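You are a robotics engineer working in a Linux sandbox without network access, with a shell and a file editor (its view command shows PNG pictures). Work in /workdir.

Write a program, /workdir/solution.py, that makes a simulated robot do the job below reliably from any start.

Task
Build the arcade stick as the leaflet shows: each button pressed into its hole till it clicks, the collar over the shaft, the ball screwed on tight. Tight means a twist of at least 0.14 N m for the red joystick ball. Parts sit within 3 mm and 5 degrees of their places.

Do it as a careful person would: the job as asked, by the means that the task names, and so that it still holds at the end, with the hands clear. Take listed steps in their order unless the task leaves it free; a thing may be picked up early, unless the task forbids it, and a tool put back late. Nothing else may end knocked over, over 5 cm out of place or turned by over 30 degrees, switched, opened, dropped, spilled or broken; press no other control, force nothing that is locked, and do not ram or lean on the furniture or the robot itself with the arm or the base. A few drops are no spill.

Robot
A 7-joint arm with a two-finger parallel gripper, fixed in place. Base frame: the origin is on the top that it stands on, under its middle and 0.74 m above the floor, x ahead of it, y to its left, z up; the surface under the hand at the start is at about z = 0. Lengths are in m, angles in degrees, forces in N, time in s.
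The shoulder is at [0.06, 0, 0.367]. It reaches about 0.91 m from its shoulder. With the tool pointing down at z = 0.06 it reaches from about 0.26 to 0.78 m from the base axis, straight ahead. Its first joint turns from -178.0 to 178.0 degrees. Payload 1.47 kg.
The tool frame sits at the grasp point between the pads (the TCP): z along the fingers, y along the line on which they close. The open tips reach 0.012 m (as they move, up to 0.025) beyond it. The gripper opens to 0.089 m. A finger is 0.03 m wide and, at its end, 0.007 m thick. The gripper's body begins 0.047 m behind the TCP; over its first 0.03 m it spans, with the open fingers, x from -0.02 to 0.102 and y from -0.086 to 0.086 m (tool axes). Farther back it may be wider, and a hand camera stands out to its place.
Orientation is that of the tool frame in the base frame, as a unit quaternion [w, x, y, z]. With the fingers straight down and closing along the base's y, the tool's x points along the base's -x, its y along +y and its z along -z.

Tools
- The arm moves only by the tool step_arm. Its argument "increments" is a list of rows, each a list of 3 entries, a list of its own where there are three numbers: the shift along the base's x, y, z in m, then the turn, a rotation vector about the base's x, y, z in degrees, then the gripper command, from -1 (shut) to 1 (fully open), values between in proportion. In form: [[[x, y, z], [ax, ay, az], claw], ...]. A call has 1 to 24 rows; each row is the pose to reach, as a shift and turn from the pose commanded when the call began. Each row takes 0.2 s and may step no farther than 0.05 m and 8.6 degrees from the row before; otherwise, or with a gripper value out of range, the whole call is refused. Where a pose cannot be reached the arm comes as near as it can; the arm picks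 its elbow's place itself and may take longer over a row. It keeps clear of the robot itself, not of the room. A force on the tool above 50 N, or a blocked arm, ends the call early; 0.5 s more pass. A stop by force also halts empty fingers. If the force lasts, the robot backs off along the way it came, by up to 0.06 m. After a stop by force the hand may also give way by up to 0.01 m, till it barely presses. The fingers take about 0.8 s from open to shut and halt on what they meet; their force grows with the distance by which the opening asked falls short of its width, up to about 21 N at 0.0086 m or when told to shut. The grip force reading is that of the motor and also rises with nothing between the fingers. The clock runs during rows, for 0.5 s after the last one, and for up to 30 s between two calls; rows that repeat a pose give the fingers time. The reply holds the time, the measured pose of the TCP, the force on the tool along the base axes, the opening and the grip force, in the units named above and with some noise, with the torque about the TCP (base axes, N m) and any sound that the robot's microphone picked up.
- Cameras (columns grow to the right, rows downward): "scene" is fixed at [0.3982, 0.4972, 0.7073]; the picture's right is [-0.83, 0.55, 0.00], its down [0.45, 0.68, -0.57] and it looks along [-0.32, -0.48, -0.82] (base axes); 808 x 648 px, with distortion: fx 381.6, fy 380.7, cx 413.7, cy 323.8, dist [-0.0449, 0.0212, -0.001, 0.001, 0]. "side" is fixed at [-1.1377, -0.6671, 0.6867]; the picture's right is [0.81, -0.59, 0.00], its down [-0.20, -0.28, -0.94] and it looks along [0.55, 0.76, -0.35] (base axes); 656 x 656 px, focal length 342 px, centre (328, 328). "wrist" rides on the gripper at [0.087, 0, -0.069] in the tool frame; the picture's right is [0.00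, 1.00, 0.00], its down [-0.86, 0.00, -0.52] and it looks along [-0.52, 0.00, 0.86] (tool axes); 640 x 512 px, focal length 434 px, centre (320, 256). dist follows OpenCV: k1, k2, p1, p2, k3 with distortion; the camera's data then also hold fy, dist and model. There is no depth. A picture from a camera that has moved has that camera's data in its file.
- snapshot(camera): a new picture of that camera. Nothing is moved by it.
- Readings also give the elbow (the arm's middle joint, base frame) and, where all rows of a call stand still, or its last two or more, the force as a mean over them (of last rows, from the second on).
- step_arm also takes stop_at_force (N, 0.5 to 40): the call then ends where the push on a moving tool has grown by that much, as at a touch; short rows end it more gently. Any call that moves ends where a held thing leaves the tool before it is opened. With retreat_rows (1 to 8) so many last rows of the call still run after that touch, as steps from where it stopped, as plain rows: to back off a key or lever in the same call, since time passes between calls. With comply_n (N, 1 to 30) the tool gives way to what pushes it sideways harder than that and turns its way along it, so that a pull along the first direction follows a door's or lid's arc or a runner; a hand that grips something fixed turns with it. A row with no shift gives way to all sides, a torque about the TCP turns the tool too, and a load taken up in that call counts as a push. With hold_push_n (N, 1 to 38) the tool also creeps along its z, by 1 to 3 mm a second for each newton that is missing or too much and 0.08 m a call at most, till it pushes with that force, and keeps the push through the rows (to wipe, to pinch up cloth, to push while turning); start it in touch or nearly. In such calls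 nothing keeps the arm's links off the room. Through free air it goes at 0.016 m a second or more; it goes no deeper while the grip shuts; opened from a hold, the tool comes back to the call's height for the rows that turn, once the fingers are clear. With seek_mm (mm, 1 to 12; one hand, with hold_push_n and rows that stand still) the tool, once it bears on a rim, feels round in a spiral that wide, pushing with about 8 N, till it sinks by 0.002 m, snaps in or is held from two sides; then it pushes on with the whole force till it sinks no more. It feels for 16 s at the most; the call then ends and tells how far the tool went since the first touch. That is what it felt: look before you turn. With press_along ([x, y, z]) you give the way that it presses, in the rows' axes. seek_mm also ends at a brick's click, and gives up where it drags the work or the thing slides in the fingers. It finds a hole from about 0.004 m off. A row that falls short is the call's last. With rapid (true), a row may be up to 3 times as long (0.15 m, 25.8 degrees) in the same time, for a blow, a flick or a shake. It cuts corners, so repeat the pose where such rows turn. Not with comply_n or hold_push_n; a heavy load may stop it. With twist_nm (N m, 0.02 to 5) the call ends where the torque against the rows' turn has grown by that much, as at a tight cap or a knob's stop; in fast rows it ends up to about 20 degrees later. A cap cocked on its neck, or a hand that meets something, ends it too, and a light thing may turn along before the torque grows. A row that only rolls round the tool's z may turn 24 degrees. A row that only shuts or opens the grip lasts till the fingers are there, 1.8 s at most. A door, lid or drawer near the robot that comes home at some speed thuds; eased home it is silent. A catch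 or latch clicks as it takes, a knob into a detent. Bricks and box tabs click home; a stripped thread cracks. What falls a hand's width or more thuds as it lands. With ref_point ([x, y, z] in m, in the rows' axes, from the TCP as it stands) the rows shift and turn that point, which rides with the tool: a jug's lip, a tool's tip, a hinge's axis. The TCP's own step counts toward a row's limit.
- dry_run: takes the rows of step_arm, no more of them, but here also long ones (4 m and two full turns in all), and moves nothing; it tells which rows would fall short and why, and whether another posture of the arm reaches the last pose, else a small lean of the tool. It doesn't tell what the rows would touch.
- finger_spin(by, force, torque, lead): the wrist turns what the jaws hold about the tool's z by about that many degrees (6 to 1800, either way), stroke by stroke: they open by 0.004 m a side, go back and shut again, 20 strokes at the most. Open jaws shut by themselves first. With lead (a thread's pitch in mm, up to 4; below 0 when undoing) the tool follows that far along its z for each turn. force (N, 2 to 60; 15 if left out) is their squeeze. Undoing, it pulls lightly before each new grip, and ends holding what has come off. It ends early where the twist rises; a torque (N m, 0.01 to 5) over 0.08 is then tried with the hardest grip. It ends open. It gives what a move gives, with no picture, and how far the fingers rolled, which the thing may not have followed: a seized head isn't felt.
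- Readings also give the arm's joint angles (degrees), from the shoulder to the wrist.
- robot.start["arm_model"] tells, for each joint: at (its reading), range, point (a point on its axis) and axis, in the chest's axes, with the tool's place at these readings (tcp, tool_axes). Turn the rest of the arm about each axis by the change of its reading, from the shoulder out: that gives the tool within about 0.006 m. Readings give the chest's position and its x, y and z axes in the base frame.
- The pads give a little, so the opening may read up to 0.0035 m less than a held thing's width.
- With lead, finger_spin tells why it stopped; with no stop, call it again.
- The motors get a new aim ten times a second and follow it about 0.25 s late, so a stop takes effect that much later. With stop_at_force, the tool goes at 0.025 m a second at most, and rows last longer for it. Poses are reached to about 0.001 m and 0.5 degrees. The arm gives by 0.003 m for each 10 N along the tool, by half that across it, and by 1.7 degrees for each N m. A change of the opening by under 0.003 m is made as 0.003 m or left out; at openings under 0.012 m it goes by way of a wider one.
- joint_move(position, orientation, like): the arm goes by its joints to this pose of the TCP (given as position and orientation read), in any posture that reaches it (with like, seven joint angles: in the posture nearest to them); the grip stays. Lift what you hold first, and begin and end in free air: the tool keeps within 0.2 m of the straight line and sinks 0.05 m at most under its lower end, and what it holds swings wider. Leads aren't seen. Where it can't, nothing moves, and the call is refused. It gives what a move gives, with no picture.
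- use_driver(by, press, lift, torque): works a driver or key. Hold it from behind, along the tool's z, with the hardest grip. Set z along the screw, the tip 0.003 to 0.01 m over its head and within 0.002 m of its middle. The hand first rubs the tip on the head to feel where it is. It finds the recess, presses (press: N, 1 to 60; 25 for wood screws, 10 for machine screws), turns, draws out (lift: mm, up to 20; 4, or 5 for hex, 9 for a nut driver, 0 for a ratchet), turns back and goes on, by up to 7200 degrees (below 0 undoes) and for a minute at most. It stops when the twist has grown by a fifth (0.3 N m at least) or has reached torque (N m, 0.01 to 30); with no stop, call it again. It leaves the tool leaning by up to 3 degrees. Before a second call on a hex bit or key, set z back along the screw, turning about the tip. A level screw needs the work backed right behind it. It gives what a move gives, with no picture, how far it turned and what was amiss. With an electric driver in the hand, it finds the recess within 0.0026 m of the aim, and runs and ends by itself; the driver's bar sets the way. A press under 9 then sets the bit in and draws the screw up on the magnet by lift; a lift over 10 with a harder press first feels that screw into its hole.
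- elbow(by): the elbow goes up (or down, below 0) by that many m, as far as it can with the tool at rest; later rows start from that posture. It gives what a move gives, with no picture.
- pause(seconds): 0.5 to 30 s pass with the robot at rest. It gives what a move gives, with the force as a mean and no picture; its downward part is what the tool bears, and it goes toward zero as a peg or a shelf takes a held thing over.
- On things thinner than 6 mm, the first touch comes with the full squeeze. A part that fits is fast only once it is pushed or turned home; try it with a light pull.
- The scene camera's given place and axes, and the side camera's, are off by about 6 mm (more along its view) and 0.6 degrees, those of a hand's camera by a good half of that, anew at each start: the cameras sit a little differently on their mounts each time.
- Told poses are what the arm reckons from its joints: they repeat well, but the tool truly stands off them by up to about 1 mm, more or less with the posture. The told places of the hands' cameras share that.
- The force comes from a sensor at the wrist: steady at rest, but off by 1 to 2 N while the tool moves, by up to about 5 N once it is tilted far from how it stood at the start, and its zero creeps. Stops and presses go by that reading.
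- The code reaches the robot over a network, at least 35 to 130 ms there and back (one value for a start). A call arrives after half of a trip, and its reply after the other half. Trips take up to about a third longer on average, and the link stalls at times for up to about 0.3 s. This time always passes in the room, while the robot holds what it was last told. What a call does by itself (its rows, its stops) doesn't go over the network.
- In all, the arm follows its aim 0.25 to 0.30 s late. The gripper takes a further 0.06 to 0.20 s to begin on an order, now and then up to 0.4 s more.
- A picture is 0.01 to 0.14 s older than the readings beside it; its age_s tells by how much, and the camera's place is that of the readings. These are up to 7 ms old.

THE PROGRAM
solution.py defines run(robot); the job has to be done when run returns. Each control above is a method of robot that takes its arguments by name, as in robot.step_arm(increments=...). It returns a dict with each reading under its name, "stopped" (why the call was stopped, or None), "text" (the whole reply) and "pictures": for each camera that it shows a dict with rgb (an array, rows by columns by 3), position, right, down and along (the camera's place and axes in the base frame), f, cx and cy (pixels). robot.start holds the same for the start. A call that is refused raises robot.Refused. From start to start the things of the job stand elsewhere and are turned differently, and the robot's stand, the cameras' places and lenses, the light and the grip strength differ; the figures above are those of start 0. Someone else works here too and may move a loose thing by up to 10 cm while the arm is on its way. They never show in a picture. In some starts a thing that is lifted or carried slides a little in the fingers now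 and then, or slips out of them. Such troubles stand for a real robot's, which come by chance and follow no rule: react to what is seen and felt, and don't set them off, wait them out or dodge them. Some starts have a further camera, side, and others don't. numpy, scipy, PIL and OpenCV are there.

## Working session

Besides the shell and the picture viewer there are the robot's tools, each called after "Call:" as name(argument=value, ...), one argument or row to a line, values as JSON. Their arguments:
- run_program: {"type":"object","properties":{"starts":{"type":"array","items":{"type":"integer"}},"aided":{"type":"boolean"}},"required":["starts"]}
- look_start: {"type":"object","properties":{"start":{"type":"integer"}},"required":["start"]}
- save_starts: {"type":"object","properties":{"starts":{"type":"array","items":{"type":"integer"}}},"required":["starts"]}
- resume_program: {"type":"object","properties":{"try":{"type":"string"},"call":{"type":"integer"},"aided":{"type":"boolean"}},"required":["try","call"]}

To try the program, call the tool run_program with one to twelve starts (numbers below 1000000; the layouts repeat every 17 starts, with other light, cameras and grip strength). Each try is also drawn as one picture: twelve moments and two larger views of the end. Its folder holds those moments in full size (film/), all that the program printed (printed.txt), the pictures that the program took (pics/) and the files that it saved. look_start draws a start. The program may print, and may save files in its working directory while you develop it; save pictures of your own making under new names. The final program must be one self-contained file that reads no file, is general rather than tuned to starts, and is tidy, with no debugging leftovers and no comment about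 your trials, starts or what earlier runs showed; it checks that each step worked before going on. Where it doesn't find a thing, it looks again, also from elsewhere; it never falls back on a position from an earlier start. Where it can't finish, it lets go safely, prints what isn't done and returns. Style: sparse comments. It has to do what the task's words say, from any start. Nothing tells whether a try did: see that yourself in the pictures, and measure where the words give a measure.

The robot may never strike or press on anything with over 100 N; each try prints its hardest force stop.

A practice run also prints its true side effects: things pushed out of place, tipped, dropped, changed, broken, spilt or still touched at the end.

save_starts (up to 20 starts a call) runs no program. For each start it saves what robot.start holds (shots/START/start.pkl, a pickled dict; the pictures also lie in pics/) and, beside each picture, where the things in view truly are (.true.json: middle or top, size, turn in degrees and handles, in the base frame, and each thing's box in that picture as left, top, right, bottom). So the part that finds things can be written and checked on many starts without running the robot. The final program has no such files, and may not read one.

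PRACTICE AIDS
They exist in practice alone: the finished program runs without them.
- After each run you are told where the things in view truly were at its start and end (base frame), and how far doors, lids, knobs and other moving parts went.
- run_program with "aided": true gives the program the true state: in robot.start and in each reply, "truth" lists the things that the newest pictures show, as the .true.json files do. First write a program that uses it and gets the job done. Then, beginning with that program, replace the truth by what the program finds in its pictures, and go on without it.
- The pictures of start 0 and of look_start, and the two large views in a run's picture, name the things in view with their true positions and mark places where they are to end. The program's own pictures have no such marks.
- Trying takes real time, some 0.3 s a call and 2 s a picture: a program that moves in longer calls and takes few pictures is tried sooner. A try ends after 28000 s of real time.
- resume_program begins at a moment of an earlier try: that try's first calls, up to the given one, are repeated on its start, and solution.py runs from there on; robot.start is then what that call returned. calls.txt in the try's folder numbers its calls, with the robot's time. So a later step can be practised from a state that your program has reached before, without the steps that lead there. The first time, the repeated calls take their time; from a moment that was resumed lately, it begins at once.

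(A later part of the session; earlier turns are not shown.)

Call:
run_program(
  starts=[11,8,9,5,1,3,4,6,7,10],
  aided=true,
)

```text
start 11: the program ran to its end; ended at 475 s after 252 calls; force stops 0; side effects: none; picture: runs/011_start11/film.png
truly, at the start (base frame, m): arcade stick case middle [0.432, -0.306, 0.041], turned 168.0 degrees; white dust collar middle [0.649, -0.375, 0.013], turned 180.0 degrees; red joystick ball middle [0.721, -0.375, 0.022], turned 180.0 degrees; large red snap-in button middle [0.721, -0.265, 0.02], turned 180.0 degrees; large blue snap-in button middle [0.649, -0.32, 0.02], turned 180.0 degrees; large green snap-in button middle [0.172, -0.273, 0.02], turned 173.0 degrees; large red snap-in button middle [0.649, -0.265, 0.02], turned 180.0 degrees; large blue snap-in button middle [0.721, -0.32, 0.02], turned 180.0 degrees; large green snap-in button middle [0.1, -0.265, 0.02], turned 173.0 degrees; small yellow snap-in button middle [0.138, -0.372, 0.02], turned -138.0 degrees; small white snap-in button middle [0.129, -0.321, 0.02], turned 66.0 degrees; arcade stick leaflet middle [0.462, -0.547, 0.133], turned 178.0 degrees; button tray middle [0.13, -0.324, 0.006], turned 173.0 degrees
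truly, at the end (base frame, m): arcade stick case middle [0.432, -0.306, 0.041], turned 168.0 degrees; white dust collar middle [0.518, -0.311, 0.057], turned 176.0 degrees; red joystick ball middle [0.518, -0.312, 0.092], turned 180.0 degrees; large red snap-in button middle [0.431, -0.254, 0.042], turned 169.0 degrees; large blue snap-in button middle [0.343, -0.244, 0.042], turned 169.0 degrees; large green snap-in button middle [0.386, -0.255, 0.042], turned -153.0 degrees; large red snap-in button middle [0.377, -0.298, 0.042], turned -179.0 degrees; large blue snap-in button middle [0.422, -0.297, 0.042], turned 162.0 degrees; large green snap-in button middle [0.334, -0.287, 0.042], turned -153.0 degrees; small yellow snap-in button middle [0.366, -0.349, 0.042], turned -118.0 degrees; small white snap-in button middle [0.323, -0.339, 0.042], turned 88.0 degrees; stick parts tray middle [0.685, -0.32, 0.007], turned -180.0 degrees; arcade stick leaflet middle [0.462, -0.547, 0.133], turned 178.0 degrees; button tray middle [0.13, -0.324, 0.006], turned 173.0 degrees; yellow t-shirt middle [0.917, -0.299, 0.032], its own corners (two of the hem, then the upper outer ends) [[0.996, -0.295, 0.001], [0.924, -0.303, 0.001], [0.868, -0.201, 0.001], [0.972, -0.376, 0.001]], the middle of its top edge [0.833, -0.277, 0.005], 20% lying open
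done
real 631 s, cpu 41 s

start 8: the program ran to its end; ended at 241 s after 173 calls; force stops 0; side effects: st big0 is still touched; picture: runs/011_start8/film.png
truly, at the start (base frame, m): arcade stick case middle [0.279, 0.23, 0.041], turned -109.0 degrees; white dust collar middle [0.328, 0.468, 0.013], turned -87.0 degrees; red joystick ball middle [0.325, 0.54, 0.022], turned -87.0 degrees; large red snap-in button middle [0.215, 0.534, 0.02], turned -87.0 degrees; large blue snap-in button middle [0.274, 0.465, 0.02], turned -87.0 degrees; large green snap-in button middle [0.221, -0.001, 0.02], turned -93.0 degrees; large red snap-in button middle [0.219, 0.462, 0.02], turned -87.0 degrees; large blue snap-in button middle [0.27, 0.537, 0.02], turned -87.0 degrees; large green snap-in button middle [0.217, -0.073, 0.02], turned -93.0 degrees; small yellow snap-in button middle [0.328, -0.037, 0.02], turned 137.0 degrees; small white snap-in button middle [0.319, -0.099, 0.02], turned 96.0 degrees; arcade stick leaflet middle [0.536, 0.208, 0.133], turned -88.0 degrees; button tray middle [0.274, -0.041, 0.006], turned -93.0 degrees
truly, at the end (base frame, m): arcade stick case middle [0.279, 0.23, 0.041], turned -109.0 degrees; white dust collar middle [0.328, 0.468, 0.013], turned -87.0 degrees; red joystick ball middle [0.325, 0.54, 0.022], turned -87.0 degrees; large red snap-in button middle [0.33, -0.005, 0.226], turned -33.0 degrees; large blue snap-in button middle [0.274, 0.465, 0.02], turned -87.0 degrees; large green snap-in button middle [0.221, -0.001, 0.02], turned -93.0 degrees; large red snap-in button middle [0.265, 0.176, 0.042], turned -119.0 degrees; large blue snap-in button middle [0.27, 0.537, 0.02], turned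 -87.0 degrees; large green snap-in button middle [0.217, -0.073, 0.02], turned -93.0 degrees; small yellow snap-in button middle [0.314, 0.159, 0.042], turned 172.0 degrees; small white snap-in button middle [0.3, 0.117, 0.042], turned 149.0 degrees; button tray middle [0.274, -0.041, 0.006], turned -93.0 degrees; arcade stick leaflet middle [0.536, 0.208, 0.133], turned -88.0 degrees; mug middle [0.54, -0.33, 0.048], turned -50.0 degrees
white button: the white part isn't where it was
red button: the arm can't change its posture (it found no way there; nothing moved)
red button: the arm can't change its posture (it found no way there; nothing moved)
red button: the arm can't change its posture (it found no way there; nothing moved)
red button: the arm can't change its posture (it found no way there; nothing moved)
red button: the arm can't change its posture (it found no way there; nothing moved)
red button: the arm can't change its posture (it found no way there; nothing moved)
not done: red button
real 403 s, cpu 52 s

start 9: the program ran to its end; ended at 575 s after 315 calls; force stops 0; side effects: none; picture: runs/011_start9/film.png
truly, at the start (base frame, m): arcade stick case middle [0.356, 0.23, 0.041], turned -91.0 degrees; white dust collar middle [0.378, 0.455, 0.013], turned -86.0 degrees; red joystick ball middle [0.374, 0.527, 0.022], turned -86.0 degrees; large red snap-in button middle [0.264, 0.52, 0.02], turned -86.0 degrees; large blue snap-in button middle [0.323, 0.452, 0.02], turned -86.0 degrees; large green snap-in button middle [0.28, 0.012, 0.02], turned -100.0 degrees; large red snap-in button middle [0.268, 0.448, 0.02], turned -86.0 degrees; large blue snap-in button middle [0.319, 0.523, 0.02], turned -86.0 degrees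; large green snap-in button middle [0.268, -0.059, 0.02], turned -100.0 degrees; small yellow snap-in button middle [0.377, -0.065, 0.02], turned -31.0 degrees; small white snap-in button middle [0.322, -0.069, 0.02], turned -100.0 degrees; arcade stick leaflet middle [0.582, 0.209, 0.133], turned -88.0 degrees; button tray middle [0.328, -0.033, 0.006], turned -100.0 degrees; stick parts tray middle [0.321, 0.488, 0.007], turned -86.0 degrees
truly, at the end (base frame, m): arcade stick case middle [0.355, 0.23, 0.041], turned -91.0 degrees; white dust collar middle [0.345, 0.315, 0.057], turned -94.0 degrees; red joystick ball middle [0.345, 0.315, 0.092], turned -90.0 degrees; large red snap-in button middle [0.358, 0.174, 0.042], turned -125.0 degrees; large blue snap-in button middle [0.311, 0.131, 0.042], turned -127.0 degrees; large green snap-in button middle [0.355, 0.13, 0.042], turned -79.0 degrees; large red snap-in button middle [0.305, 0.219, 0.042], turned -111.0 degrees; large blue snap-in button middle [0.349, 0.218, 0.042], turned -100.0 degrees; large green snap-in button middle [0.314, 0.175, 0.042], turned -54.0 degrees; small yellow snap-in button middle [0.41, 0.173, 0.042], turned 2.0 degrees; small white snap-in button middle [0.409, 0.129, 0.042], turned -64.0 degrees; stick parts tray middle [0.321, 0.487, 0.007], turned -86.0 degrees; arcade stick leaflet middle [0.582, 0.209, 0.133], turned -88.0 degrees; button tray middle [0.328, -0.033, 0.006], turned -100.0 degrees; yellow t-shirt middle [0.299, 0.717, 0.032], its own corners (two of the hem, then the upper outer ends) [[0.294, 0.796, 0.001], [0.303, 0.724, 0.001], [0.201, 0.668, 0.001], [0.376, 0.772, 0.001]], the middle of its top edge [0.277, 0.633, 0.005], 20% lying open
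white button: the white part isn't where it was
white button: the place is out of reach
collar: the arm can't change its posture (it found no way there; nothing moved)
done
real 761 s, cpu 60 s

start 5: the program ran to its end; ended at 200 s after 152 calls; force stops 0; side effects: st big0 is still touched; picture: runs/011_start5/film.png
truly, at the start (base frame, m): arcade stick case middle [0.258, -0.146, 0.041], turned -128.0 degrees; white dust collar middle [0.477, -0.054, 0.013], turned -135.0 degrees; red joystick ball middle [0.528, -0.003, 0.022], turned -135.0 degrees; large red snap-in button middle [0.45, 0.075, 0.02], turned -135.0 degrees; large blue snap-in button middle [0.438, -0.015, 0.02], turned -135.0 degrees; large green snap-in button middle [0.093, -0.299, 0.02], turned -140.0 degrees; large red snap-in button middle [0.399, 0.024, 0.02], turned -135.0 degrees; large blue snap-in button middle [0.489, 0.036, 0.02], turned -135.0 degrees; large green snap-in button middle [0.1, -0.432, 0.02], turned 116.0 degrees; small yellow snap-in button middle [0.128, -0.341, 0.02], turned -140.0 degrees; small white snap-in button middle [0.073, -0.387, 0.02], turned -140.0 degrees; arcade stick leaflet middle [0.404, -0.377, 0.133], turned -137.0 degrees; button tray middle [0.101, -0.364, 0.006], turned -140.0 degrees; stick parts tray middle [0.463, 0.011, 0.007], turned -135.0 degrees
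truly, at the end (base frame, m): arcade stick case middle [0.258, -0.146, 0.041], turned -128.0 degrees; white dust collar middle [0.477, -0.054, 0.013], turned -135.0 degrees; red joystick ball middle [0.528, -0.003, 0.022], turned -135.0 degrees; large red snap-in button middle [0.257, -0.148, 0.181], turned 162.0 degrees; large blue snap-in button middle [0.438, -0.015, 0.02], turned -135.0 degrees; large green snap-in button middle [0.093, -0.299, 0.02], turned -140.0 degrees; large red snap-in button middle [0.212, -0.125, 0.042], turned 165.0 degrees; large blue snap-in button middle [0.489, 0.036, 0.02], turned -135.0 degrees; large green snap-in button middle [0.1, -0.432, 0.02], turned 116.0 degrees; small yellow snap-in button middle [0.268, -0.225, 0.042], turned -109.0 degrees; small white snap-in button middle [0.241, -0.259, 0.042], turned -108.0 degrees; arcade stick leaflet middle [0.404, -0.377, 0.133], turned -137.0 degrees; stick parts tray middle [0.463, 0.011, 0.007], turned -135.0 degrees; button tray middle [0.101, -0.364, 0.006], turned -140.0 degrees
red button: the case was out of sight
red button: the case was out of sight
red button: the case was out of sight
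red button: the case was out of sight
red button: the case was out of sight
red button: the case was out of sight
not done: red button
real 334 s, cpu 36 s

start 1: the program ran to its end; ended at 470 s after 241 calls; force stops 0; side effects: none; picture: runs/011_start1/film.png
truly, at the start (base frame, m): arcade stick case middle [0.299, -0.219, 0.041], turned -130.0 degrees; white dust collar middle [0.465, -0.064, 0.013], turned -133.0 degrees; red joystick ball middle [0.514, -0.012, 0.022], turned -133.0 degrees; large red snap-in button middle [0.435, 0.064, 0.02], turned -133.0 degrees; large blue snap-in button middle [0.425, -0.026, 0.02], turned -133.0 degrees; large green snap-in button middle [0.089, -0.315, 0.02], turned -137.0 degrees; large red snap-in button middle [0.385, 0.012, 0.02], turned -133.0 degrees; large blue snap-in button middle [0.474, 0.026, 0.02], turned -133.0 degrees; large green snap-in button middle [0.036, -0.364, 0.02], turned -137.0 degrees; small yellow snap-in button middle [0.134, -0.399, 0.02], turned -57.0 degrees; small white snap-in button middle [0.074, -0.405, 0.02], turned -137.0 degrees; stick parts tray middle [0.45, 0.0, 0.007], turned -133.0 degrees; yellow t-shirt middle [0.613, 0.189, 0.032], its own corners (two of the hem, then the upper outer ends) [[0.665, 0.248, 0.001], [0.62, 0.191, 0.001], [0.508, 0.224, 0.001], [0.706, 0.174, 0.001]], the middle of its top edge [0.537, 0.146, 0.005], 20% lying open
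truly, at the end (base frame, m): arcade stick case middle [0.299, -0.219, 0.041], turned -130.0 degrees; white dust collar middle [0.344, -0.146, 0.057], turned -150.0 degrees; red joystick ball middle [0.345, -0.146, 0.092], turned -112.0 degrees; large red snap-in button middle [0.266, -0.264, 0.042], turned 161.0 degrees; large blue snap-in button middle [0.202, -0.268, 0.042], turned 170.0 degrees; large green snap-in button middle [0.232, -0.236, 0.042], turned -115.0 degrees; large red snap-in button middle [0.253, -0.195, 0.042], turned 170.0 degrees; large blue snap-in button middle [0.287, -0.224, 0.042], turned -180.0 degrees; large green snap-in button middle [0.236, -0.296, 0.042], turned -104.0 degrees; small yellow snap-in button middle [0.306, -0.297, 0.042], turned -31.0 degrees; small white snap-in button middle [0.277, -0.331, 0.042], turned -113.0 degrees; arcade stick leaflet middle [0.5, -0.336, 0.133], turned -135.0 degrees; stick parts tray middle [0.45, 0.0, 0.007], turned -133.0 degrees; button tray middle [0.1, -0.38, 0.006], turned -137.0 degrees
done
real 637 s, cpu 44 s

start 3: the program ran to its end; ended at 155 s after 115 calls; force stops 0; side effects: st big0 is still touched; picture: runs/011_start3/film.png
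truly, at the start (base frame, m): arcade stick case middle [0.295, 0.209, 0.041], turned -85.0 degrees; white dust collar middle [0.375, 0.449, 0.013], turned -90.0 degrees; red joystick ball middle [0.375, 0.521, 0.022], turned -90.0 degrees; large red snap-in button middle [0.265, 0.521, 0.02], turned -90.0 degrees; large blue snap-in button middle [0.32, 0.449, 0.02], turned -90.0 degrees; large green snap-in button middle [0.271, -0.008, 0.02], turned -92.0 degrees; large red snap-in button middle [0.265, 0.449, 0.02], turned -90.0 degrees; large blue snap-in button middle [0.32, 0.521, 0.02], turned -90.0 degrees; large green snap-in button middle [0.268, -0.08, 0.02], turned -92.0 degrees; small yellow snap-in button middle [0.374, -0.1, 0.02], turned -156.0 degrees; small white snap-in button middle [0.362, -0.031, 0.02], turned 87.0 degrees; stick parts tray middle [0.32, 0.485, 0.007], turned -90.0 degrees; yellow t-shirt middle [0.299, 0.717, 0.032], its own corners (two of the hem, then the upper outer ends) [[0.294, 0.796, 0.001], [0.303, 0.724, 0.001], [0.201, 0.668, 0.001], [0.376, 0.772, 0.001]], the middle of its top edge [0.277, 0.633, 0.005], 20% lying open
truly, at the end (base frame, m): arcade stick case middle [0.295, 0.209, 0.041], turned -85.0 degrees; white dust collar middle [0.375, 0.449, 0.013], turned -90.0 degrees; red joystick ball middle [0.375, 0.521, 0.022], turned -90.0 degrees; large red snap-in button middle [0.327, 0.04, 0.226], turned 150.0 degrees; large blue snap-in button middle [0.32, 0.449, 0.02], turned -90.0 degrees; large green snap-in button middle [0.271, -0.008, 0.02], turned -92.0 degrees; large red snap-in button middle [0.246, 0.193, 0.042], turned -113.0 degrees; large blue snap-in button middle [0.32, 0.521, 0.02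], turned -90.0 degrees; large green snap-in button middle [0.268, -0.08, 0.02], turned -92.0 degrees; small yellow snap-in button middle [0.355, 0.158, 0.042], turned -113.0 degrees; small white snap-in button middle [0.359, 0.114, 0.042], turned 111.0 degrees; button tray middle [0.324, -0.046, 0.006], turned -92.0 degrees; arcade stick leaflet middle [0.553, 0.208, 0.133], turned -91.0 degrees
red button: the arm can't change its posture (it found no way there; nothing moved)
red button: the arm can't change its posture (it found no way there; nothing moved)
red button: the arm can't change its posture (it found no way there; nothing moved)
red button: the arm can't change its posture (it found no way there; nothing moved)
red button: the arm can't change its posture (it found no way there; nothing moved)
red button: the arm can't change its posture (it found no way there; nothing moved)
not done: red button
real 253 s, cpu 25 s

start 4: the program ran to its end; ended at 169 s after 116 calls; force stops 0; side effects: st big0 is still touched; picture: runs/011_start4/film.png
truly, at the start (base frame, m): arcade stick case middle [0.283, 0.212, 0.041], turned -105.0 degrees; white dust collar middle [0.374, 0.472, 0.013], turned -89.0 degrees; red joystick ball middle [0.373, 0.544, 0.022], turned -89.0 degrees; large red snap-in button middle [0.263, 0.543, 0.02], turned -89.0 degrees; large blue snap-in button middle [0.319, 0.472, 0.02], turned -89.0 degrees; large green snap-in button middle [0.27, -0.021, 0.02], turned -80.0 degrees; large red snap-in button middle [0.264, 0.471, 0.02], turned -89.0 degrees; large blue snap-in button middle [0.318, 0.544, 0.02], turned -89.0 degrees; large green snap-in button middle [0.282, -0.092, 0.02], turned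 -80.0 degrees; small yellow snap-in button middle [0.37, -0.006, 0.02], turned 61.0 degrees; small white snap-in button middle [0.336, -0.083, 0.02], turned -80.0 degrees; stick parts tray middle [0.319, 0.508, 0.007], turned -89.0 degrees
truly, at the end (base frame, m): arcade stick case middle [0.283, 0.212, 0.041], turned -105.0 degrees; white dust collar middle [0.374, 0.472, 0.013], turned -89.0 degrees; red joystick ball middle [0.373, 0.544, 0.022], turned -89.0 degrees; large red snap-in button middle [0.326, 0.044, 0.225], turned 151.0 degrees; large blue snap-in button middle [0.319, 0.472, 0.02], turned -89.0 degrees; large green snap-in button middle [0.27, -0.021, 0.02], turned -80.0 degrees; large red snap-in button middle [0.272, 0.157, 0.042], turned -120.0 degrees; large blue snap-in button middle [0.318, 0.544, 0.02], turned -89.0 degrees; large green snap-in button middle [0.282, -0.092, 0.02], turned -80.0 degrees; small yellow snap-in button middle [0.322, 0.143, 0.042], turned 90.0 degrees; small white snap-in button middle [0.311, 0.101, 0.042], turned -49.0 degrees; button tray middle [0.33, -0.047, 0.006], turned -80.0 degrees; arcade stick leaflet middle [0.584, 0.224, 0.133], turned -88.0 degrees
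red button: the arm can't change its posture (it found no way there; nothing moved)
red button: the arm can't change its posture (it found no way there; nothing moved)
red button: the arm can't change its posture (it found no way there; nothing moved)
red button: the arm can't change its posture (it found no way there; nothing moved)
red button: the arm can't change its posture (it found no way there; nothing moved)
red button: the arm can't change its posture (it found no way there; nothing moved)
not done: red button
real 270 s, cpu 27 s

start 6: the program ran to its end; ended at 501 s after 242 calls; force stops 0; side effects: none; picture: runs/011_start6/film.png
truly, at the start (base frame, m): arcade stick case middle [0.263, 0.177, 0.041], turned -83.0 degrees; white dust collar middle [0.321, 0.386, 0.013], turned -91.0 degrees; red joystick ball middle [0.322, 0.458, 0.022], turned -91.0 degrees; large red snap-in button middle [0.212, 0.46, 0.02], turned -91.0 degrees; large blue snap-in button middle [0.266, 0.387, 0.02], turned -91.0 degrees; large green snap-in button middle [0.212, -0.081, 0.02], turned -81.0 degrees; large red snap-in button middle [0.211, 0.388, 0.02], turned -91.0 degrees; large blue snap-in button middle [0.267, 0.459, 0.02], turned -91.0 degrees; large green snap-in button middle [0.223, -0.152, 0.02], turned -81.0 degrees; small yellow snap-in button middle [0.296, -0.056, 0.02], turned -80.0 degrees; small white snap-in button middle [0.315, -0.133, 0.02], turned 88.0 degrees; stick parts tray middle [0.266, 0.423, 0.007], turned -91.0 degrees; yellow t-shirt middle [0.249, 0.667, 0.032], its own corners (two of the hem, then the upper outer ends) [[0.245, 0.746, 0.001], [0.253, 0.674, 0.001], [0.151, 0.618, 0.001], [0.326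, 0.722, 0.001]], the middle of its top edge [0.227, 0.583, 0.005], 20% lying open
truly, at the end (base frame, m): arcade stick case middle [0.263, 0.177, 0.041], turned -83.0 degrees; white dust collar middle [0.241, 0.261, 0.057], turned -91.0 degrees; red joystick ball middle [0.241, 0.26, 0.092], turned -86.0 degrees; large red snap-in button middle [0.274, 0.122, 0.042], turned -131.0 degrees; large blue snap-in button middle [0.233, 0.073, 0.042], turned -180.0 degrees; large green snap-in button middle [0.23, 0.117, 0.042], turned 1.0 degrees; large red snap-in button middle [0.215, 0.159, 0.042], turned -117.0 degrees; large blue snap-in button middle [0.258, 0.164, 0.042], turned -116.0 degrees; large green snap-in button middle [0.277, 0.078, 0.042], turned 32.0 degrees; small yellow snap-in button middle [0.325, 0.128, 0.042], turned -41.0 degrees; small white snap-in button middle [0.33, 0.084, 0.042], turned 129.0 degrees; stick parts tray middle [0.267, 0.423, 0.007], turned -91.0 degrees; arcade stick leaflet middle [0.512, 0.181, 0.133], turned -92.0 degrees; button tray middle [0.272, -0.108, 0.006], turned -81.0 degrees; yellow t-shirt middle [0.249, 0.667, 0.032], its own corners (two of the hem, then the upper outer ends) [[0.245, 0.746, 0.001], [0.253, 0.674, 0.001], [0.151, 0.618, 0.001], [0.326, 0.722, 0.001]], the middle of its top edge [0.227, 0.583, 0.005], 20% lying open
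done
real 666 s, cpu 46 s

start 7: the program ran to its end; ended at 494 s after 248 calls; force stops 0; side effects: none; picture: runs/011_start7/film.png
truly, at the start (base frame, m): arcade stick case middle [0.302, 0.041, 0.041], turned -95.0 degrees; white dust collar middle [0.327, 0.301, 0.013], turned -87.0 degrees; red joystick ball middle [0.324, 0.373, 0.022], turned -87.0 degrees; large red snap-in button middle [0.214, 0.368, 0.02], turned -87.0 degrees; large blue snap-in button middle [0.272, 0.298, 0.02], turned -87.0 degrees; large green snap-in button middle [0.223, -0.183, 0.02], turned -94.0 degrees; large red snap-in button middle [0.217, 0.296, 0.02], turned -87.0 degrees; large blue snap-in button middle [0.269, 0.37, 0.02], turned -87.0 degrees; large green snap-in button middle [0.218, -0.255, 0.02], turned -94.0 degrees; small yellow snap-in button middle [0.278, -0.187, 0.02], turned -94.0 degrees; small white snap-in button middle [0.287, -0.235, 0.02], turned 71.0 degrees; arcade stick leaflet middle [0.517, 0.128, 0.133], turned -91.0 degrees; stick parts tray middle [0.27, 0.334, 0.007], turned -87.0 degrees
truly, at the end (base frame, m): arcade stick case middle [0.302, 0.04, 0.041], turned -95.0 degrees; white dust collar middle [0.298, 0.127, 0.057], turned -108.0 degrees; red joystick ball middle [0.298, 0.126, 0.092], turned -107.0 degrees; large red snap-in button middle [0.251, 0.033, 0.042], turned 167.0 degrees; large blue snap-in button middle [0.251, -0.055, 0.042], turned -161.0 degrees; large green snap-in button middle [0.257, -0.012, 0.042], turned -24.0 degrees; large red snap-in button middle [0.301, -0.016, 0.042], turned -151.0 degrees; large blue snap-in button middle [0.295, 0.029, 0.042], turned -143.0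 degrees; large green snap-in button middle [0.295, -0.059, 0.042], turned -50.0 degrees; small yellow snap-in button middle [0.353, -0.02, 0.042], turned -62.0 degrees; small white snap-in button middle [0.349, -0.064, 0.042], turned 103.0 degrees; arcade stick leaflet middle [0.517, 0.128, 0.133], turned -91.0 degrees; stick parts tray middle [0.27, 0.334, 0.007], turned -87.0 degrees; button tray middle [0.275, -0.223, 0.006], turned -94.0 degrees
done
real 649 s, cpu 43 s

start 10: the program ran to its end; ended at 525 s after 269 calls; force stops 0; side effects: none; picture: runs/011_start10/film.png
truly, at the start (base frame, m): arcade stick case middle [0.338, -0.148, 0.041], turned -137.0 degrees; white dust collar middle [0.547, 0.02, 0.013], turned -141.0 degrees; red joystick ball middle [0.602, 0.066, 0.022], turned -141.0 degrees; large red snap-in button middle [0.532, 0.151, 0.02], turned -141.0 degrees; large blue snap-in button middle [0.512, 0.063, 0.02], turned -141.0 degrees; large green snap-in button middle [0.146, -0.229, 0.02], turned -135.0 degrees; large red snap-in button middle [0.477, 0.105, 0.02], turned -141.0 degrees; large blue snap-in button middle [0.567, 0.108, 0.02], turned -141.0 degrees; large green snap-in button middle [0.095, -0.28, 0.02], turned -135.0 degrees; small yellow snap-in button middle [0.19, -0.297, 0.02], turned -96.0 degrees; small white snap-in button middle [0.17, -0.365, 0.02], turned -58.0 degrees; stick parts tray middle [0.539, 0.085, 0.007], turned -141.0 degrees; yellow t-shirt middle [0.683, 0.26, 0.032], its own corners (two of the hem, then the upper outer ends) [[0.736, 0.319, 0.001], [0.691, 0.262, 0.001], [0.579, 0.295, 0.001], [0.776, 0.244, 0.001]], the middle of its top edge [0.608,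 0.217, 0.005], 20% lying open
truly, at the end (base frame, m): arcade stick case middle [0.339, -0.148, 0.041], turned -137.0 degrees; white dust collar middle [0.393, -0.081, 0.057], turned -156.0 degrees; red joystick ball middle [0.393, -0.081, 0.092], turned -175.0 degrees; large red snap-in button middle [0.301, -0.189, 0.042], turned 166.0 degrees; large blue snap-in button middle [0.237, -0.186, 0.042], turned 168.0 degrees; large green snap-in button middle [0.27, -0.157, 0.042], turned -102.0 degrees; large red snap-in button middle [0.296, -0.12, 0.042], turned 157.0 degrees; large blue snap-in button middle [0.326, -0.152, 0.042], turned 174.0 degrees; large green snap-in button middle [0.267, -0.218, 0.042], turned -98.0 degrees; small yellow snap-in button middle [0.336, -0.227, 0.042], turned -68.0 degrees; small white snap-in button middle [0.304, -0.257, 0.042], turned -37.0 degrees; arcade stick leaflet middle [0.534, -0.269, 0.133], turned -136.0 degrees; stick parts tray middle [0.54, 0.086, 0.007], turned -141.0 degrees; button tray middle [0.159, -0.294, 0.006], turned -135.0 degrees
ball: the hand didn't get there (None)
ball: the hand didn't get there (None)
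done
real 669 s, cpu 41 s
```

```bash
cd /workdir; for s in 3 8; do echo == $s; l=$(grep -n REFUSED runs/011_start$s/trace.txt | head -1 | cut -d: -f1); sed -n "$((l-32)),$((l+6))p" runs/011_start$s/trace.txt | grep -v fit_part | sed 's/np.float64//g; s/array//g' | cut -c1-250; done
```

```text
== 3
80 step_ 5 {'stop_at_force': 12} t=109.7 [245.8 193.4  83.3] F [-0.2  0.   0.2] Tz 0.01 w=33.2 J [-1, 32, 61, 146, 118, -32, -12]  
81 step_ 1  t=110.9 [245.8 193.4  83.3] F [-0.1  0.   0.4] Tz 0.01 w=42.8 J [-1, 32, 61, 146, 118, -32, -12]  
82 snap wrist #22
>> seen_at red (0.012, -0.05)
      fit_case (1, ([294.5, 209.8]), (274.82), None, 0.69)
>> press (0.012, -0.05) 0.060235786018037155
83 step_ 2  t=112.2 [245.4 194.   90.6] F [0.2 0.2 0.2] Tz -0.01 w=42.8 J [-3, 31, 63, 146, 119, -32, -14]  
84 step_ 1  t=113.6 [245.5 194.1  90.5] F [0.1 0.2 0.1] Tz -0.01 w=0.0 J [-3, 31, 63, 146, 119, -32, -14]  
85 step_ 12 {'stop_at_force': 32} t=116.6 [245.9 194.8  81.9] F [-2.3 -1.  24.3] Tz -0.03 w=0.0 J [0, 32, 61, 147, 117, -31, -11]  ['heard: snap']
86 step_ 4  t=117.9 [245.5 193.4  93.5] F [0.2 0.5 0.3] Tz 0.0 w=0.0 J [-4, 31, 64, 146, 120, -33, -15]  
>> pick red
>> find red
>> approach 0.12
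87 step_ 9  t=120.5 [329.9   5.8 229.9] F [0.  0.4 0. ] Tz 0.01 w=50.0 J [-82, 32, 102, 139, 140, -55, -43]  
88 joint 0  t=124.8 [329.9   5.5 230. ] F [0.1 0.1 0.4] Tz 0.01 w=50.0 J [0, -33, 1, 163, 0, 49, 89]  
90 step_ 19  t=129.3 [263.8 521.2 119.6] F [-0.2  0.8  0.3] Tz 0.01 w=50.0 J [47, 36, 22, 105, -20, 42, 43]  
      stance [263.7 520.9  44.8] [-30.   0.   0.] r=0.559 best cost 1.54 room 0.151
91 snap wrist #23
92 step_ 3  t=130.8 [263.7 520.8  69.5] F [0.3 0.  0.2] Tz 0.01 w=50.0 J [49, 42, 19, 105, -23, 35, 45]  
93 step_ 4 {'stop_at_force': 6} t=132.6 [263.9 520.6  44.3] F [ 0.2 -0.3  0.3] Tz 0.01 w=50.0 J [51, 45, 18, 104, -24, 33, 46]  
94 snap wrist #24
95 step_ 1  t=134.0 [263.8 520.5  44.3] F [0.5 0.3 0.2] Tz 0.0 w=33.7 J [51, 45, 18, 104, -24, 33, 46]  
96 step_ 4  t=135.4 [263.4 520.   59.2] F [-0.2  0.2 -0.1] Tz 0.0 w=33.7 J [50, 43, 19, 105, -23, 35, 45]  
>> hover (0.056, 0.004) 0.049
>> approach 0.13355982980739933
97 step_ 22  t=140.5 [323.4  62.4 225.7] F [0.2 0.3 0.2] Tz 0.01 w=33.7 J [9, -32, 4, 164, 3, 48, 84]  
98 step_ 2  t=141.5 [327.2  40.6 230.6] F [-0.1 -0.2  0. ] Tz 0.01 w=33.7 J [5, -33, 3, 163, 2, 49, 87]  
99 joint_move REFUSED it found no way there; nothing moved
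!! approach the arm can't change its posture (it found no way there; nothing moved)
!! hover the arm can't change its posture (it found no way there; nothing moved)
>> recover
100 step_ 3  t=142.7 [327.7  40.7 250.8] F [0.4 0.3 0. ] Tz 0.01 w=33.7 J [5, -35, 3, 161, 2, 53, 87]  
>> hover (0.056, 0.004) 0.049
>> approach 0.13355982980739933
== 8
138 step_ 5 {'stop_at_force': 12} t=195.8 [265.4 175.8  84.3] F [-0.8 -0.7  0.7] Tz 0.0 w=33.2 J [-9, 35, 64, 146, 115, -34, -31]  
139 step_ 1  t=197.2 [265.5 175.8  84.3] F [-0.9 -0.7  0.8] Tz 0.0 w=43.2 J [-9, 34, 64, 146, 115, -34, -30]  
140 snap wrist #33
>> seen_at red (0.056, 0.004)
      fit_case (1, ([279.3, 230.4]), (250.94), None, 0.56)
>> press (0.056, 0.004) 0.06020214703325005
141 step_ 2  t=198.6 [265.3 174.8  90.3] F [-1.  -0.6  0.5] Tz -0.01 w=43.2 J [-11, 33, 66, 147, 116, -34, -31]  
142 step_ 1  t=200.0 [265.4 174.9  90.2] F [-0.8 -0.5  0.4] Tz 0.0 w=0.0 J [-11, 33, 66, 147, 116, -34, -31]  
143 step_ 12 {'stop_at_force': 32} t=203.1 [265.7 175.5  82.1] F [-2.1 -3.1 21.3] Tz -0.03 w=0.0 J [-8, 33, 63, 147, 114, -33, -29]  ['heard: snap']
144 step_ 4  t=204.5 [265.1 174.9  93.6] F [-1.  -0.8  0.6] Tz -0.01 w=0.0 J [-12, 33, 67, 147, 117, -34, -32]  
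>> pick red
>> find red
>> approach 0.12
145 step_ 9  t=207.2 [325.6  49.  229.8] F [-1.  -0.6  0.6] Tz -0.01 w=50.0 J [-73, 30, 102, 139, 142, -54, -45]  
146 joint 0  t=210.9 [325.2  49.  229.9] F [-0.7 -0.7  0.7] Tz -0.01 w=50.0 J [9, -33, 1, 164, 1, 49, 89]  
148 step_ 17  t=215.0 [214.4 534.9 120.1] F [-0.9 -0.4  0.6] Tz 0.0 w=50.0 J [54, 35, 21, 107, -18, 40, 52]  
      stance [214.7 534.5  45.5] [-40.   0.   0.] r=0.556 best cost 1.42 room 0.162
149 snap wrist #34
150 step_ 3  t=216.5 [215.5 535.   69.4] F [-0.9 -0.6  0.6] Tz -0.01 w=50.0 J [56, 41, 18, 106, -21, 35, 54]  
151 step_ 4 {'stop_at_force': 6} t=218.3 [214.5 534.3  44.5] F [-0.9 -0.6  0.8] Tz 0.0 w=50.0 J [57, 44, 17, 105, -22, 32, 54]  
152 snap wrist #35
153 step_ 1  t=219.8 [214.6 534.5  44.8] F [-1.2 -0.4  1.3] Tz 0.0 w=33.2 J [57, 44, 17, 105, -22, 32, 54]  
154 step_ 4  t=221.2 [214.5 534.4  59.8] F [-1.  -0.6  0.4] Tz -0.01 w=33.2 J [56, 42, 17, 106, -21, 34, 54]  
>> hover (0.012, -0.05) 0.049
>> approach 0.13363222113264175
155 step_ 22  t=226.4 [321.8  63.9 229.3] F [-0.9 -0.3  0.6] Tz -0.01 w=33.2 J [14, -33, -1, 163, 0, 49, -89]  
156 step_ 1  t=227.2 [321.9  64.4 229.3] F [-1.  -0.3  0.4] Tz 0.0 w=33.2 J [14, -33, 0, 163, 0, 49, -89]  
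157 joint_move REFUSED it found no way there; nothing moved
!! approach the arm can't change its posture (it found no way there; nothing moved)
!! hover the arm can't change its posture (it found no way there; nothing moved)
>> recover
158 step_ 3  t=228.5 [322.   64.4 250.2] F [-0.9 -0.6  0.5] Tz -0.01 w=33.2 J [14, -35, 0, 161, 0, 54, -89]  
>> hover (0.012, -0.05) 0.049
>> approach 0.13363222113264175
```

```bash
cd /workdir; s=5; l=$(grep -n "out of sight" runs/011_start$s/trace.txt | head -1 | cut -d: -f1); sed -n "$((l-30)),$((l+2))p" runs/011_start$s/trace.txt | sed 's/np.float64//g; s/array//g' | cut -c1-200; for s in 9 10; do echo == $s; grep -B7 '^!!' runs/011_start$s/trace.txt | grep -v fit_part | sed 's/np.float64//g; s/array//g' | cut -c1-240; done
```

```text
      fit_part red [451.2  75.2   5. ] [0. 0.] 1.00 (0.004, 0.004, 0, 0)
94 step_ 3  t=137.9 [450.4  74.8  69. ] F [-0.2 -0.4  0. ] Tz 0.01 w=50.0 J [-31, 57, 60, 116, 112, -52, -22]  
95 step_ 4 {'stop_at_force': 6} t=139.7 [451.   75.7  44.7] F [0.  0.2 0.2] Tz 0.0 w=50.0 J [-29, 59, 57, 115, 109, -50, -20]  
96 snap wrist #25
      fit_part red [451.3  74.7   6.1] [ 0. -0.] 0.95 (0.004, 0.004, 0.002, 0)
      fit_part red [451.2  76.    5. ] [0. 0.] 0.88 (0.004, 0.004, 0, 0)
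97 step_ 1  t=141.9 [451.   75.6  45.1] F [-0.2  0.2  0.5] Tz 0.0 w=33.6 J [-29, 59, 57, 115, 109, -50, -20]  
98 step_ 4  t=143.3 [451.1  75.7  60. ] F [-0.2 -0.3 -0.4] Tz -0.02 w=33.6 J [-30, 57, 58, 116, 111, -51, -21]  
>> hover (0.056, 0.004) 0.049
>> approach 0.13369769103266949
100 step_ 18  t=147.8 [ 227.8 -193.1  133.6] F [ 0.3 -0.2 -0.1] Tz 0.0 w=33.3 J [-112, 27, 78, 147, 132, -37, -25]  
      stance [ 227.9 -192.6   88.7] [-100.    0.   -0.] r=0.256 best cost 0.09 room 0.049
101 snap wrist #26
>> see_held
      fit_part red [ 228.6 -192.8   94.6] [-0.   0.1] 1.00 (0.0002, 0.001, 0.003, 0.003)
      held [ 0.5 -0.  39. ] [-0.  0.]
      fit_case (1, ([ 259.2, -146.2]), (231.83), None, 0.74)
102 step_ 5  t=150.0 [ 227.  -192.    91.5] F [-0.1 -0.2 -0.5] Tz -0.01 w=33.3 J [-99, 28, 64, 149, 122, -30, -15]  
103 snap wrist #27
>> see_held
      fit_part red [ 228.1 -191.9   49.4] [ 0.1 -0.4] 0.91 (0.0002, 0.001, 0.003, 0.003)
      held [ 0.6 -0.  42.6] [ 0.  -0.1]
      fit_case (1, ([ 259.4, -145.9]), (231.8), None, 0.4)
      search_case (([ 245., -139.]), 228, 0.26)
      fit_case (1, ([ 245.3, -135.4]), (231.9), None, 0.12)
>> approach 0.19
105 step_ 7  t=153.4 [ 257.6 -147.6  190.4] F [-0.3 -0.2 -0.6] Tz 0.0 w=33.3 J [-121, 26, 99, 145, 142, -45, -31]  
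      stance [ 259.2 -146.2  190. ] [-105.    0.    0.] r=0.247 best cost 0.01 room 0.101
106 snap wrist #28
      fit_case (1, ([ 258.7, -146.5]), (231.87), None, 0.8)
!! hover the case was out of sight
>> recover
107 step_ 3  t=155.1 [ 257.8 -147.6  210.2] F [ 0.3 -0.3 -0.8] Tz -0.01 w=33.3 J [-125, 27, 105, 144, 143, -49, -32]  
== 9
30 snap wrist #9
>> scan
!! pick the white part isn't where it was
--
59 joint 0  t=79.0 [329.1  23.6 230. ] F [ 0.1 -0.2  0. ] Tz -0.01 w=43.5 J [-89, 9, 100, 135, 167, -46, -74]  
60 dry would fall short: row 19, 20, 21, 22, 23, 24 (row 19: the arm would meet the robot's body; short by 0.003 m and 0.0 degrees; no clear posture reaches the last pose from here; it does with the tool tur
61 dry would fall short: row 19, 20, 21, 22, 23, 24 (row 19: the arm would meet the robot's body; short by 0.005 m and 1.0 degrees; no clear posture reaches the last pose from here; it does with the tool tur
62 dry would fall short: row 19, 20, 21, 22, 23, 24 (row 19: the arm would meet the robot's body; short by 0.009 m and 2.0 degrees; no clear posture reaches the last pose from here; it does with the tool tur
63 dry would fall short: row 19, 20, 21, 22, 23, 24 (row 19: the arm would meet the robot's body; short by 0.009 m and 2.0 degrees; another posture of the arm reaches the last pose)
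64 dry would fall short: row 19, 20, 21, 22, 23, 24 (row 19: the arm would meet the robot's body; short by 0.009 m and 2.0 degrees; another posture of the arm reaches the last pose)
65 dry would fall short: row 19, 20, 21, 22, 23, 24 (row 19: the arm would meet the robot's body; short by 0.009 m and 3.0 degrees; no clear posture reaches the last pose from here; it does with the tool tur
!! approach the place is out of reach
!! find the place is out of reach
!! pick the place is out of reach
--
256 step_ 11 {'stop_at_force': 32} t=353.6 [356.3 130.6  82.2] F [-2.6 -2.1 18.4] Tz 0.04 w=0.0 J [63, 36, -52, 132, -125, -35, 24]  ['heard: snap']
257 step_ 4  t=355.0 [355.2 130.7  94. ] F [-0.3  0.1  0.1] Tz 0.0 w=0.0 J [65, 35, -54, 132, -127, -36, 27]  
>> pick collar
>> find collar
>> approach 0.12
258 step_ 7  t=357.2 [327.4  41.6 229.7] F [-0.2  0.2  0.5] Tz 0.0 w=34.0 J [94, 24, -100, 137, -148, -51, 52]  
259 joint_move REFUSED it found no way there; nothing moved
!! approach the arm can't change its posture (it found no way there; nothing moved)
!! pick the arm can't change its posture (it found no way there; nothing moved)
== 10
241 dry would fall short: row 17, 18, 19, 20, 21, 22, 23, 24 (row 17: joint 6, 7 at its end (1 is at the shoulder); short by 0.001 m and 14.0 degrees; another posture of the arm reaches the last pose)
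242 dry would fall short: row 16, 17, 18, 19, 20, 21, 22, 23, 24 (row 16: joint 6, 7 at its end (1 is at the shoulder); short by 0.001 m and 14.0 degrees; another posture of the arm reaches the last pose)
243 dry would fall short: row 15, 16, 17, 18, 19, 20, 21, 22, 23 (row 15: joint 6, 7 at its end (1 is at the shoulder); short by 0.001 m and 14.0 degrees; another posture of the arm reaches the last pose)
244 dry would fall short: row 14, 15, 16, 17, 18, 19, 20, 21, 22, 23, 24 (row 14: joint 6, 7 at its end (1 is at the shoulder); short by 0.001 m and 15.0 degrees; another posture of the arm reaches the last p
245 step_ 22  t=491.0 [370.3 -49.7 176.3] F [-0.5 -0.1 -0.3] Tz -0.01 w=51.2 J [-75, 58, 91, 136, 114, -67, -117]  
246 step_ 22  t=493.8 [358.7 -32.6 190.2] F [-0.3  0.2 -0.6] Tz 0.0 w=51.2 J [-71, 86, 101, 142, 101, -94, -175]  ['out of reach, approached as far as the arm can: row 11 (row 11: joint 6, 7 at its end (1 is at the shoulder); short by 0.002
247 step_ 16  t=494.7 [358.6 -32.7 190.3] F [-0.4  0.2 -0.4] Tz 0.0 w=51.2 J [-71, 86, 101, 142, 101, -94, -175]  ['out of reach, approached as far as the arm can: row 1 (row 1: joint 6, 7 at its end (1 is at the shoulder); short by 0.002 m
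!! approach the hand didn't get there (None)
!! tighten the hand didn't get there (None)
--
250 dry would fall short: row 1, 2, 3, 4, 5, 6, 7, 8, 9, 10, 11, 12, 13 (row 1: joint 6, 7 at its end (1 is at the shoulder); short by 0.007 m and 7.0 degrees; another posture of the arm reaches the last pose
251 dry would fall short: row 1, 2, 3, 4, 5, 6, 7, 8, 9, 10, 11, 12, 13, 14, 15 (row 1: joint 6, 7 at its end (1 is at the shoulder); short by 0.006 m and 7.0 degrees; another posture of the arm reaches the l
252 dry would fall short: row 1, 2, 3, 4, 5, 6, 7, 8, 9, 10, 11, 12, 13, 14, 15, 16, 17, 18, 19 (row 1: joint 6, 7 at its end (1 is at the shoulder); short by 0.005 m and 7.0 degrees; another posture of the a
253 dry would fall short: row 1, 2, 3, 4, 5, 6, 7, 8, 9, 10, 11, 12, 13, 14, 15, 16, 17, 18, 19, 20, 21, 22, 23 (row 1: joint 6, 7 at its end (1 is at the shoulder); short by 0.004 m and 7.0 degrees; another 
254 dry would fall short: row 1, 2, 3, 4, 5, 6, 7, 8, 9, 10, 11, 12, 13, 14, 15, 16, 17, 18, 19, 20, 21, 22 (row 1: joint 6, 7 at its end (1 is at the shoulder); short by 0.004 m and 7.0 degrees; another post
255 step_ 22  t=497.7 [358.  -31.9 209.8] F [-0.6  0.3 -0.3] Tz -0.01 w=51.2 J [-70, 84, 104, 141, 104, -94, -175]  ['out of reach, approached as far as the arm can: row 1 (row 1: joint 6, 7 at its end (1 is at the shoulder); short by 0.001
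256 step_ 6  t=498.6 [356.9 -30.6 209.8] F [-0.6  0.1 -0.3] Tz -0.01 w=51.2 J [-70, 84, 104, 141, 104, -94, -175]  ['out of reach, approached as far as the arm can: row 1 (row 1: joint 6, 7 at its end (1 is at the shoulder); short by 0.001 
!! approach the hand didn't get there (None)
```

```bash
cd /workdir; cat > t_jm.py <<'EOF'
import glob,re
for f in sorted(glob.glob('runs/01[01]_*/trace.txt')):
    last=None
    for l in open(f):
        m=re.search(r't=\S+ \[([^\]]*)\].* w=(\S+) J (\[[^\]]*\])',l)
        if ' joint' in l[:12]:
            if m is None or abs(eval(m[3])[4]-eval(last[3])[4])>60:
                print(f[5:16],l.split()[0],last[1],'w',last[2],last[3],'->',m[3] if m else 'REFUSED')
        if m: last=m
EOF
python3 t_jm.py; cat kin.py | head -60
```

```text
010_start0/ 20 329.7 -22.2 229.7 w 44.0 [-37, -39, 34, 162, 26, 53, 69] -> [-99, 9, 100, 136, 167, -46, -74]
010_start0/ 165 327.7 -35.  229.3 w 50.0 [-93, 23, 101, 138, 149, -51, -53] -> [-8, -33, 0, 163, 0, 49, 89]
010_start0/ 168 327.6 -34.8 229.3 w 50.0 [26, -39, -36, 162, -27, 54, -68] -> [86, 9, -100, 135, -167, -46, 74]
010_start0/ 237 327.7  35.3 230.4 w 50.8 [99, 10, -99, 135, -165, -47, 72] -> [8, -33, 0, 163, 0, 49, -89]
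010_start2/ 23 329.6 -13.6 230.  w 44.0 [-24, -35, 22, 163, 16, 51, 77] -> [-96, 9, 99, 135, 167, -46, -75]
010_start2/ 244 328.9  23.8 229.9 w 26.8 [-77, 31, 102, 139, 141, -55, -43] -> [4, -33, 0, 164, 0, 49, 89]
010_start2/ 260 329.7  -7.8 229.9 w 33.6 [-34, -39, 34, 162, 26, 54, 68] -> [-95, 9, 100, 135, 167, -46, -74]
010_start5/ 45 325.4 -47.6 230.4 w 43.5 [-39, -38, 31, 163, 23, 53, 71] -> [-103, 9, 100, 135, 167, -46, -74]
010_start5/ 129 329.1 -12.6 229.9 w 33.3 [-87, 28, 102, 138, 145, -53, -48] -> REFUSED
010_start9/ 23 330.4  -7.9 230.1 w 43.5 [4, -33, -6, 163, -4, 49, 93] -> [-96, 9, 101, 136, 166, -46, -74]
010_start9/ 89 323.8  54.1 229.6 w 50.3 [-70, 35, 103, 139, 137, -57, -40] -> [10, -33, 1, 163, 0, 49, 89]
010_start9/ 123 330.2   1.  230.7 w 50.0 [18, -34, -19, 163, -14, 50, -78] -> [93, 9, -99, 135, -167, -46, 74]
010_start9/ 146 329.7 -10.9 230.  w 49.6 [84, 21, -100, 137, -151, -50, 56] -> [-1, -33, 0, 163, 0, 49, -89]
010_start9/ 170 328.1  31.2 229.9 w 49.6 [19, -34, -13, 163, -9, 49, -82] -> [100, 9, -100, 136, -167, -46, 74]
010_start9/ 216 326.3  42.  230.4 w 34.0 [94, 27, -102, 138, -146, -52, 49] -> [10, -33, -1, 163, -1, 49, -89]
011_start1/ 65 329.2 -25.3 229.6 w 49.9 [-36, -37, 32, 162, 24, 53, 70] -> [-100, 9, 102, 136, 166, -46, -74]
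011_start10 64 326.3 -44.4 230.6 w 49.9 [-24, -34, 16, 163, 11, 50, 80] -> [-103, 10, 100, 136, 166, -46, -74]
011_start11 157 326.  -44.3 230.4 w 50.2 [7, -34, -18, 163, -13, 50, -79] -> [85, 9, -100, 135, -167, -46, 75]
011_start11 201 326.6 -37.7 229.7 w 33.8 [84, 12, -99, 136, -163, -47, 70] -> [-7, -33, 0, 163, 0, 49, -89]
011_start3/ 20 326.5 -37.5 229.  w 44.0 [3, -33, -12, 163, -9, 49, 97] -> [-102, 9, 100, 135, 167, -46, -74]
011_start3/ 88 329.9   5.8 229.9 w 50.0 [-82, 32, 102, 139, 140, -55, -43] -> [0, -33, 1, 163, 0, 49, 89]
011_start3/ 99 327.2  40.6 230.6 w 33.7 [5, -33, 3, 163, 2, 49, 87] -> REFUSED
011_start3/ 102 326.4  40.8 229.1 w 33.7 [5, -33, 3, 164, 2, 49, 88] -> REFUSED
011_start3/ 105 326.7  40.7 230.1 w 33.7 [5, -33, 3, 163, 2, 49, 87] -> REFUSED
011_start3/ 108 326.6  40.9 230.1 w 33.7 [4, -33, 4, 163, 2, 49, 88] -> REFUSED
011_start3/ 111 327.   40.7 229.7 w 33.7 [4, -33, 4, 163, 3, 49, 87] -> REFUSED
011_start3/ 114 327.1  41.  230.2 w 33.7 [4, -33, 4, 163, 3, 49, 87] -> REFUSED
011_start4/ 23 329.6 -12.3 229.9 w 43.9 [8, -34, -11, 164, -9, 49, 96] -> [-96, 9, 100, 135, 167, -46, -75]
011_start4/ 89 328.1  30.8 230.6 w 49.9 [-75, 36, 103, 139, 137, -58, -39] -> [5, -33, 1, 163, 1, 49, 89]
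011_start4/ 100 326.4  44.5 230.3 w 33.5 [7, -32, 2, 163, 1, 49, 88] -> REFUSED
011_start4/ 103 326.2  44.7 230.2 w 33.5 [7, -33, 2, 163, 2, 49, 88] -> REFUSED
011_start4/ 106 326.4  44.8 230.2 w 33.5 [6, -33, 2, 163, 2, 49, 88] -> REFUSED
011_start4/ 109 326.8  45.  230.2 w 33.5 [6, -33, 3, 163, 2, 49, 88] -> REFUSED
011_start4/ 112 326.3  45.  230.1 w 33.5 [6, -33, 3, 163, 2, 49, 88] -> REFUSED
011_start4/ 115 326.4  45.4 230.5 w 33.5 [6, -33, 3, 163, 2, 49, 87] -> REFUSED
011_start5/ 45 325.5 -47.5 230.  w 43.5 [-39, -37, 31, 162, 23, 53, 71] -> [-103, 9, 99, 135, 167, -46, -74]
011_start6/ 24 322.8 -63.  228.9 w 44.0 [31, -45, -46, 161, -37, 58, -60] -> [79, 9, -99, 135, -167, -46, 75]
011_start7/ 21 330.3 -12.5 229.6 w 44.2 [29, -38, -33, 162, -25, 53, -69] -> [91, 9, -100, 136, -167, -46, 74]
011_start8/ 34 330.1 -23.2 229.7 w 44.0 [5, -33, -10, 163, -8, 49, -84] -> [89, 9, -99, 135, -167, -46, 74]
011_start8/ 60 324.6  53.1 229.1 w 44.0 [101, 13, -99, 136, -162, -47, 68] -> [12, -33, 0, 163, 0, 49, -89]
011_start8/ 69 324.6  53.  230.7 w 44.0 [-22, -39, 36, 162, 27, 54, 67] -> [-82, 9, 99, 135, 167, -46, -75]
011_start8/ 146 325.6  49.  229.8 w 50.0 [-73, 30, 102, 139, 142, -54, -45] -> [9, -33, 1, 164, 1, 49, 89]
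011_start8/ 157 321.9  64.4 229.3 w 33.2 [14, -33, 0, 163, 0, 49, -89] -> REFUSED
011_start8/ 160 329.4  -5.4 229.4 w 33.2 [5, -33, -6, 164, -4, 49, -86] -> REFUSED
011_start8/ 163 329.7  -5.2 229.7 w 33.2 [4, -33, -5, 163, -3, 49, -86] -> REFUSED
011_start8/ 166 329.7  -5.3 230.4 w 33.2 [4, -33, -5, 163, -4, 49, -86] -> REFUSED
011_start8/ 169 329.9  -5.5 229.8 w 33.2 [4, -33, -6, 163, -4, 49, -86] -> REFUSED
011_start8/ 172 330.4  -5.7 230.2 w 33.2 [4, -33, -6, 163, -4, 49, -86] -> REFUSED
011_start9/ 24 330.5  -7.8 229.5 w 43.5 [38, -42, -42, 161, -32, 56, -64] -> [93, 9, -101, 136, -166, -46, 74]
011_start9/ 50 329.2  24.  230.1 w 43.5 [92, 19, -99, 136, -154, -49, 60] -> [5, -33, -1, 164, 0, 49, -89]
011_start9/ 59 328.9  24.1 229.8 w 43.5 [-28, -40, 36, 162, 27, 54, 68] -> [-89, 9, 100, 135, 167, -46, -74]
011_start9/ 146 324.8  54.2 230.  w 50.3 [-76, 17, 100, 136, 156, -48, -62] -> [10, -33, 1, 163, 0, 49, 89]
011_start9/ 169 329.4   0.9 230.5 w 50.0 [16, -34, -17, 163, -12, 50, -80] -> [93, 9, -99, 135, -167, -46, 74]
011_start9/ 192 330.2 -11.3 230.2 w 50.0 [85, 21, -101, 137, -151, -50, 56] -> [-1, -33, -1, 163, 0, 49, -89]
011_start9/ 215 328.7  32.4 229.7 w 50.0 [16, -33, -10, 163, -7, 49, -84] -> [100, 9, -100, 135, -167, -46, 74]
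011_start9/ 259 327.4  41.6 229.7 w 34.0 [94, 24, -100, 137, -148, -51, 52] -> REFUSED
011_start9/ 265 329.2  13.4 230.2 w 34.0 [88, 26, -101, 138, -146, -52, 50] -> [3, -33, 0, 164, 0, 49, -89]
import pickle, numpy as np
from scipy.spatial.transform import Rotation as Rot
def rodr(w,a):
    K=np.array([[0,-w[2],w[1]],[w[2],0,-w[0]],[-w[1],w[0],0]])
    return np.eye(3)+np.sin(a)*K+(1-np.cos(a))*K@K
class Kin:
    def __init__(s,start):
        m=start['arm_model']; c=np.array(start['chest position']); A=np.array(start['chest axes']).T
        s.q0=np.radians(m['at']); s.lim=np.radians(m['range'])
        s.pt=np.array(m['point'])@A.T+c; s.ax=np.array(m['axis'])@A.T; s.ax/=np.linalg.norm(s.ax,axis=1)[:,None]
        s.tcp=A@np.array(m['tcp'])+c; s.R0=Rot.from_matrix(A@np.array(m['tool_axes']).T).as_matrix()
    def fk(s,q):
        R=np.eye(3); t=np.zeros(3); P=[]; W=[]
        for i in range(7):
            P.append(R@s.pt[i]+t); W.append(R@s.ax[i])
            Ri=rodr(s.ax[i],q[i]-s.q0[i]); t=t+R@(s.pt[i]-Ri@s.pt[i]); R=R@Ri
        return R@s.tcp+t, R@s.R0, np.array(P), np.array(W)
    def ik(s,p,R,q,fix=None,it=100):
        q=np.array(q,float)
        for _ in range(it):
            x,Rm,P,W=s.fk(q)
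            e=np.r_[p-x,0.3*Rot.from_matrix(R@Rm.T).as_rotvec()]
            if np.linalg.norm(e)<1e-5: break
            J=np.vstack([np.cross(W,x-P).T,0.3*W.T])
            if fix is not None: J[:,fix]=0
            d=J.T@np.linalg.solve(J@J.T+1e-5*np.eye(6),e)
            q+=d*min(1,0.3/np.abs(d).max())
        return (q+np.pi)%(2*np.pi)-np.pi,np.linalg.norm(e)
def down(yaw,pitch=0): return (Rot.from_euler('z',yaw,degrees=True)*Rot.from_euler('y',180+pitch,degrees=True)).as_matrix()
if __name__=='__main__':
    np.set_printoptions(precision=3,suppress=True,linewidth=150)
    k=Kin(pickle.load(open('shots/0/start.pkl','rb')))
    x,R,P,W=k.fk(np.zeros(7)); print(x,R,P,W,sep='\n')
    for r in (0.15,0.2,0.25,0.3,0.4,0.5):
      for seed in ([0,0,0,140,0,40,0],[0,20,0,140,170,-20,170]):
        for j3 in (0,20,40,60):
            sd=np.radians(seed); sd[2]=np.radians(j3); sd[0]=-np.radians(j3)
            q,e=k.ik(np.array([0.06+r,0,0.075]),down(180),sd,fix=2)
            print(r,np.round(np.degrees(q)),round(e,4),k.fk(q)[2][3])
```

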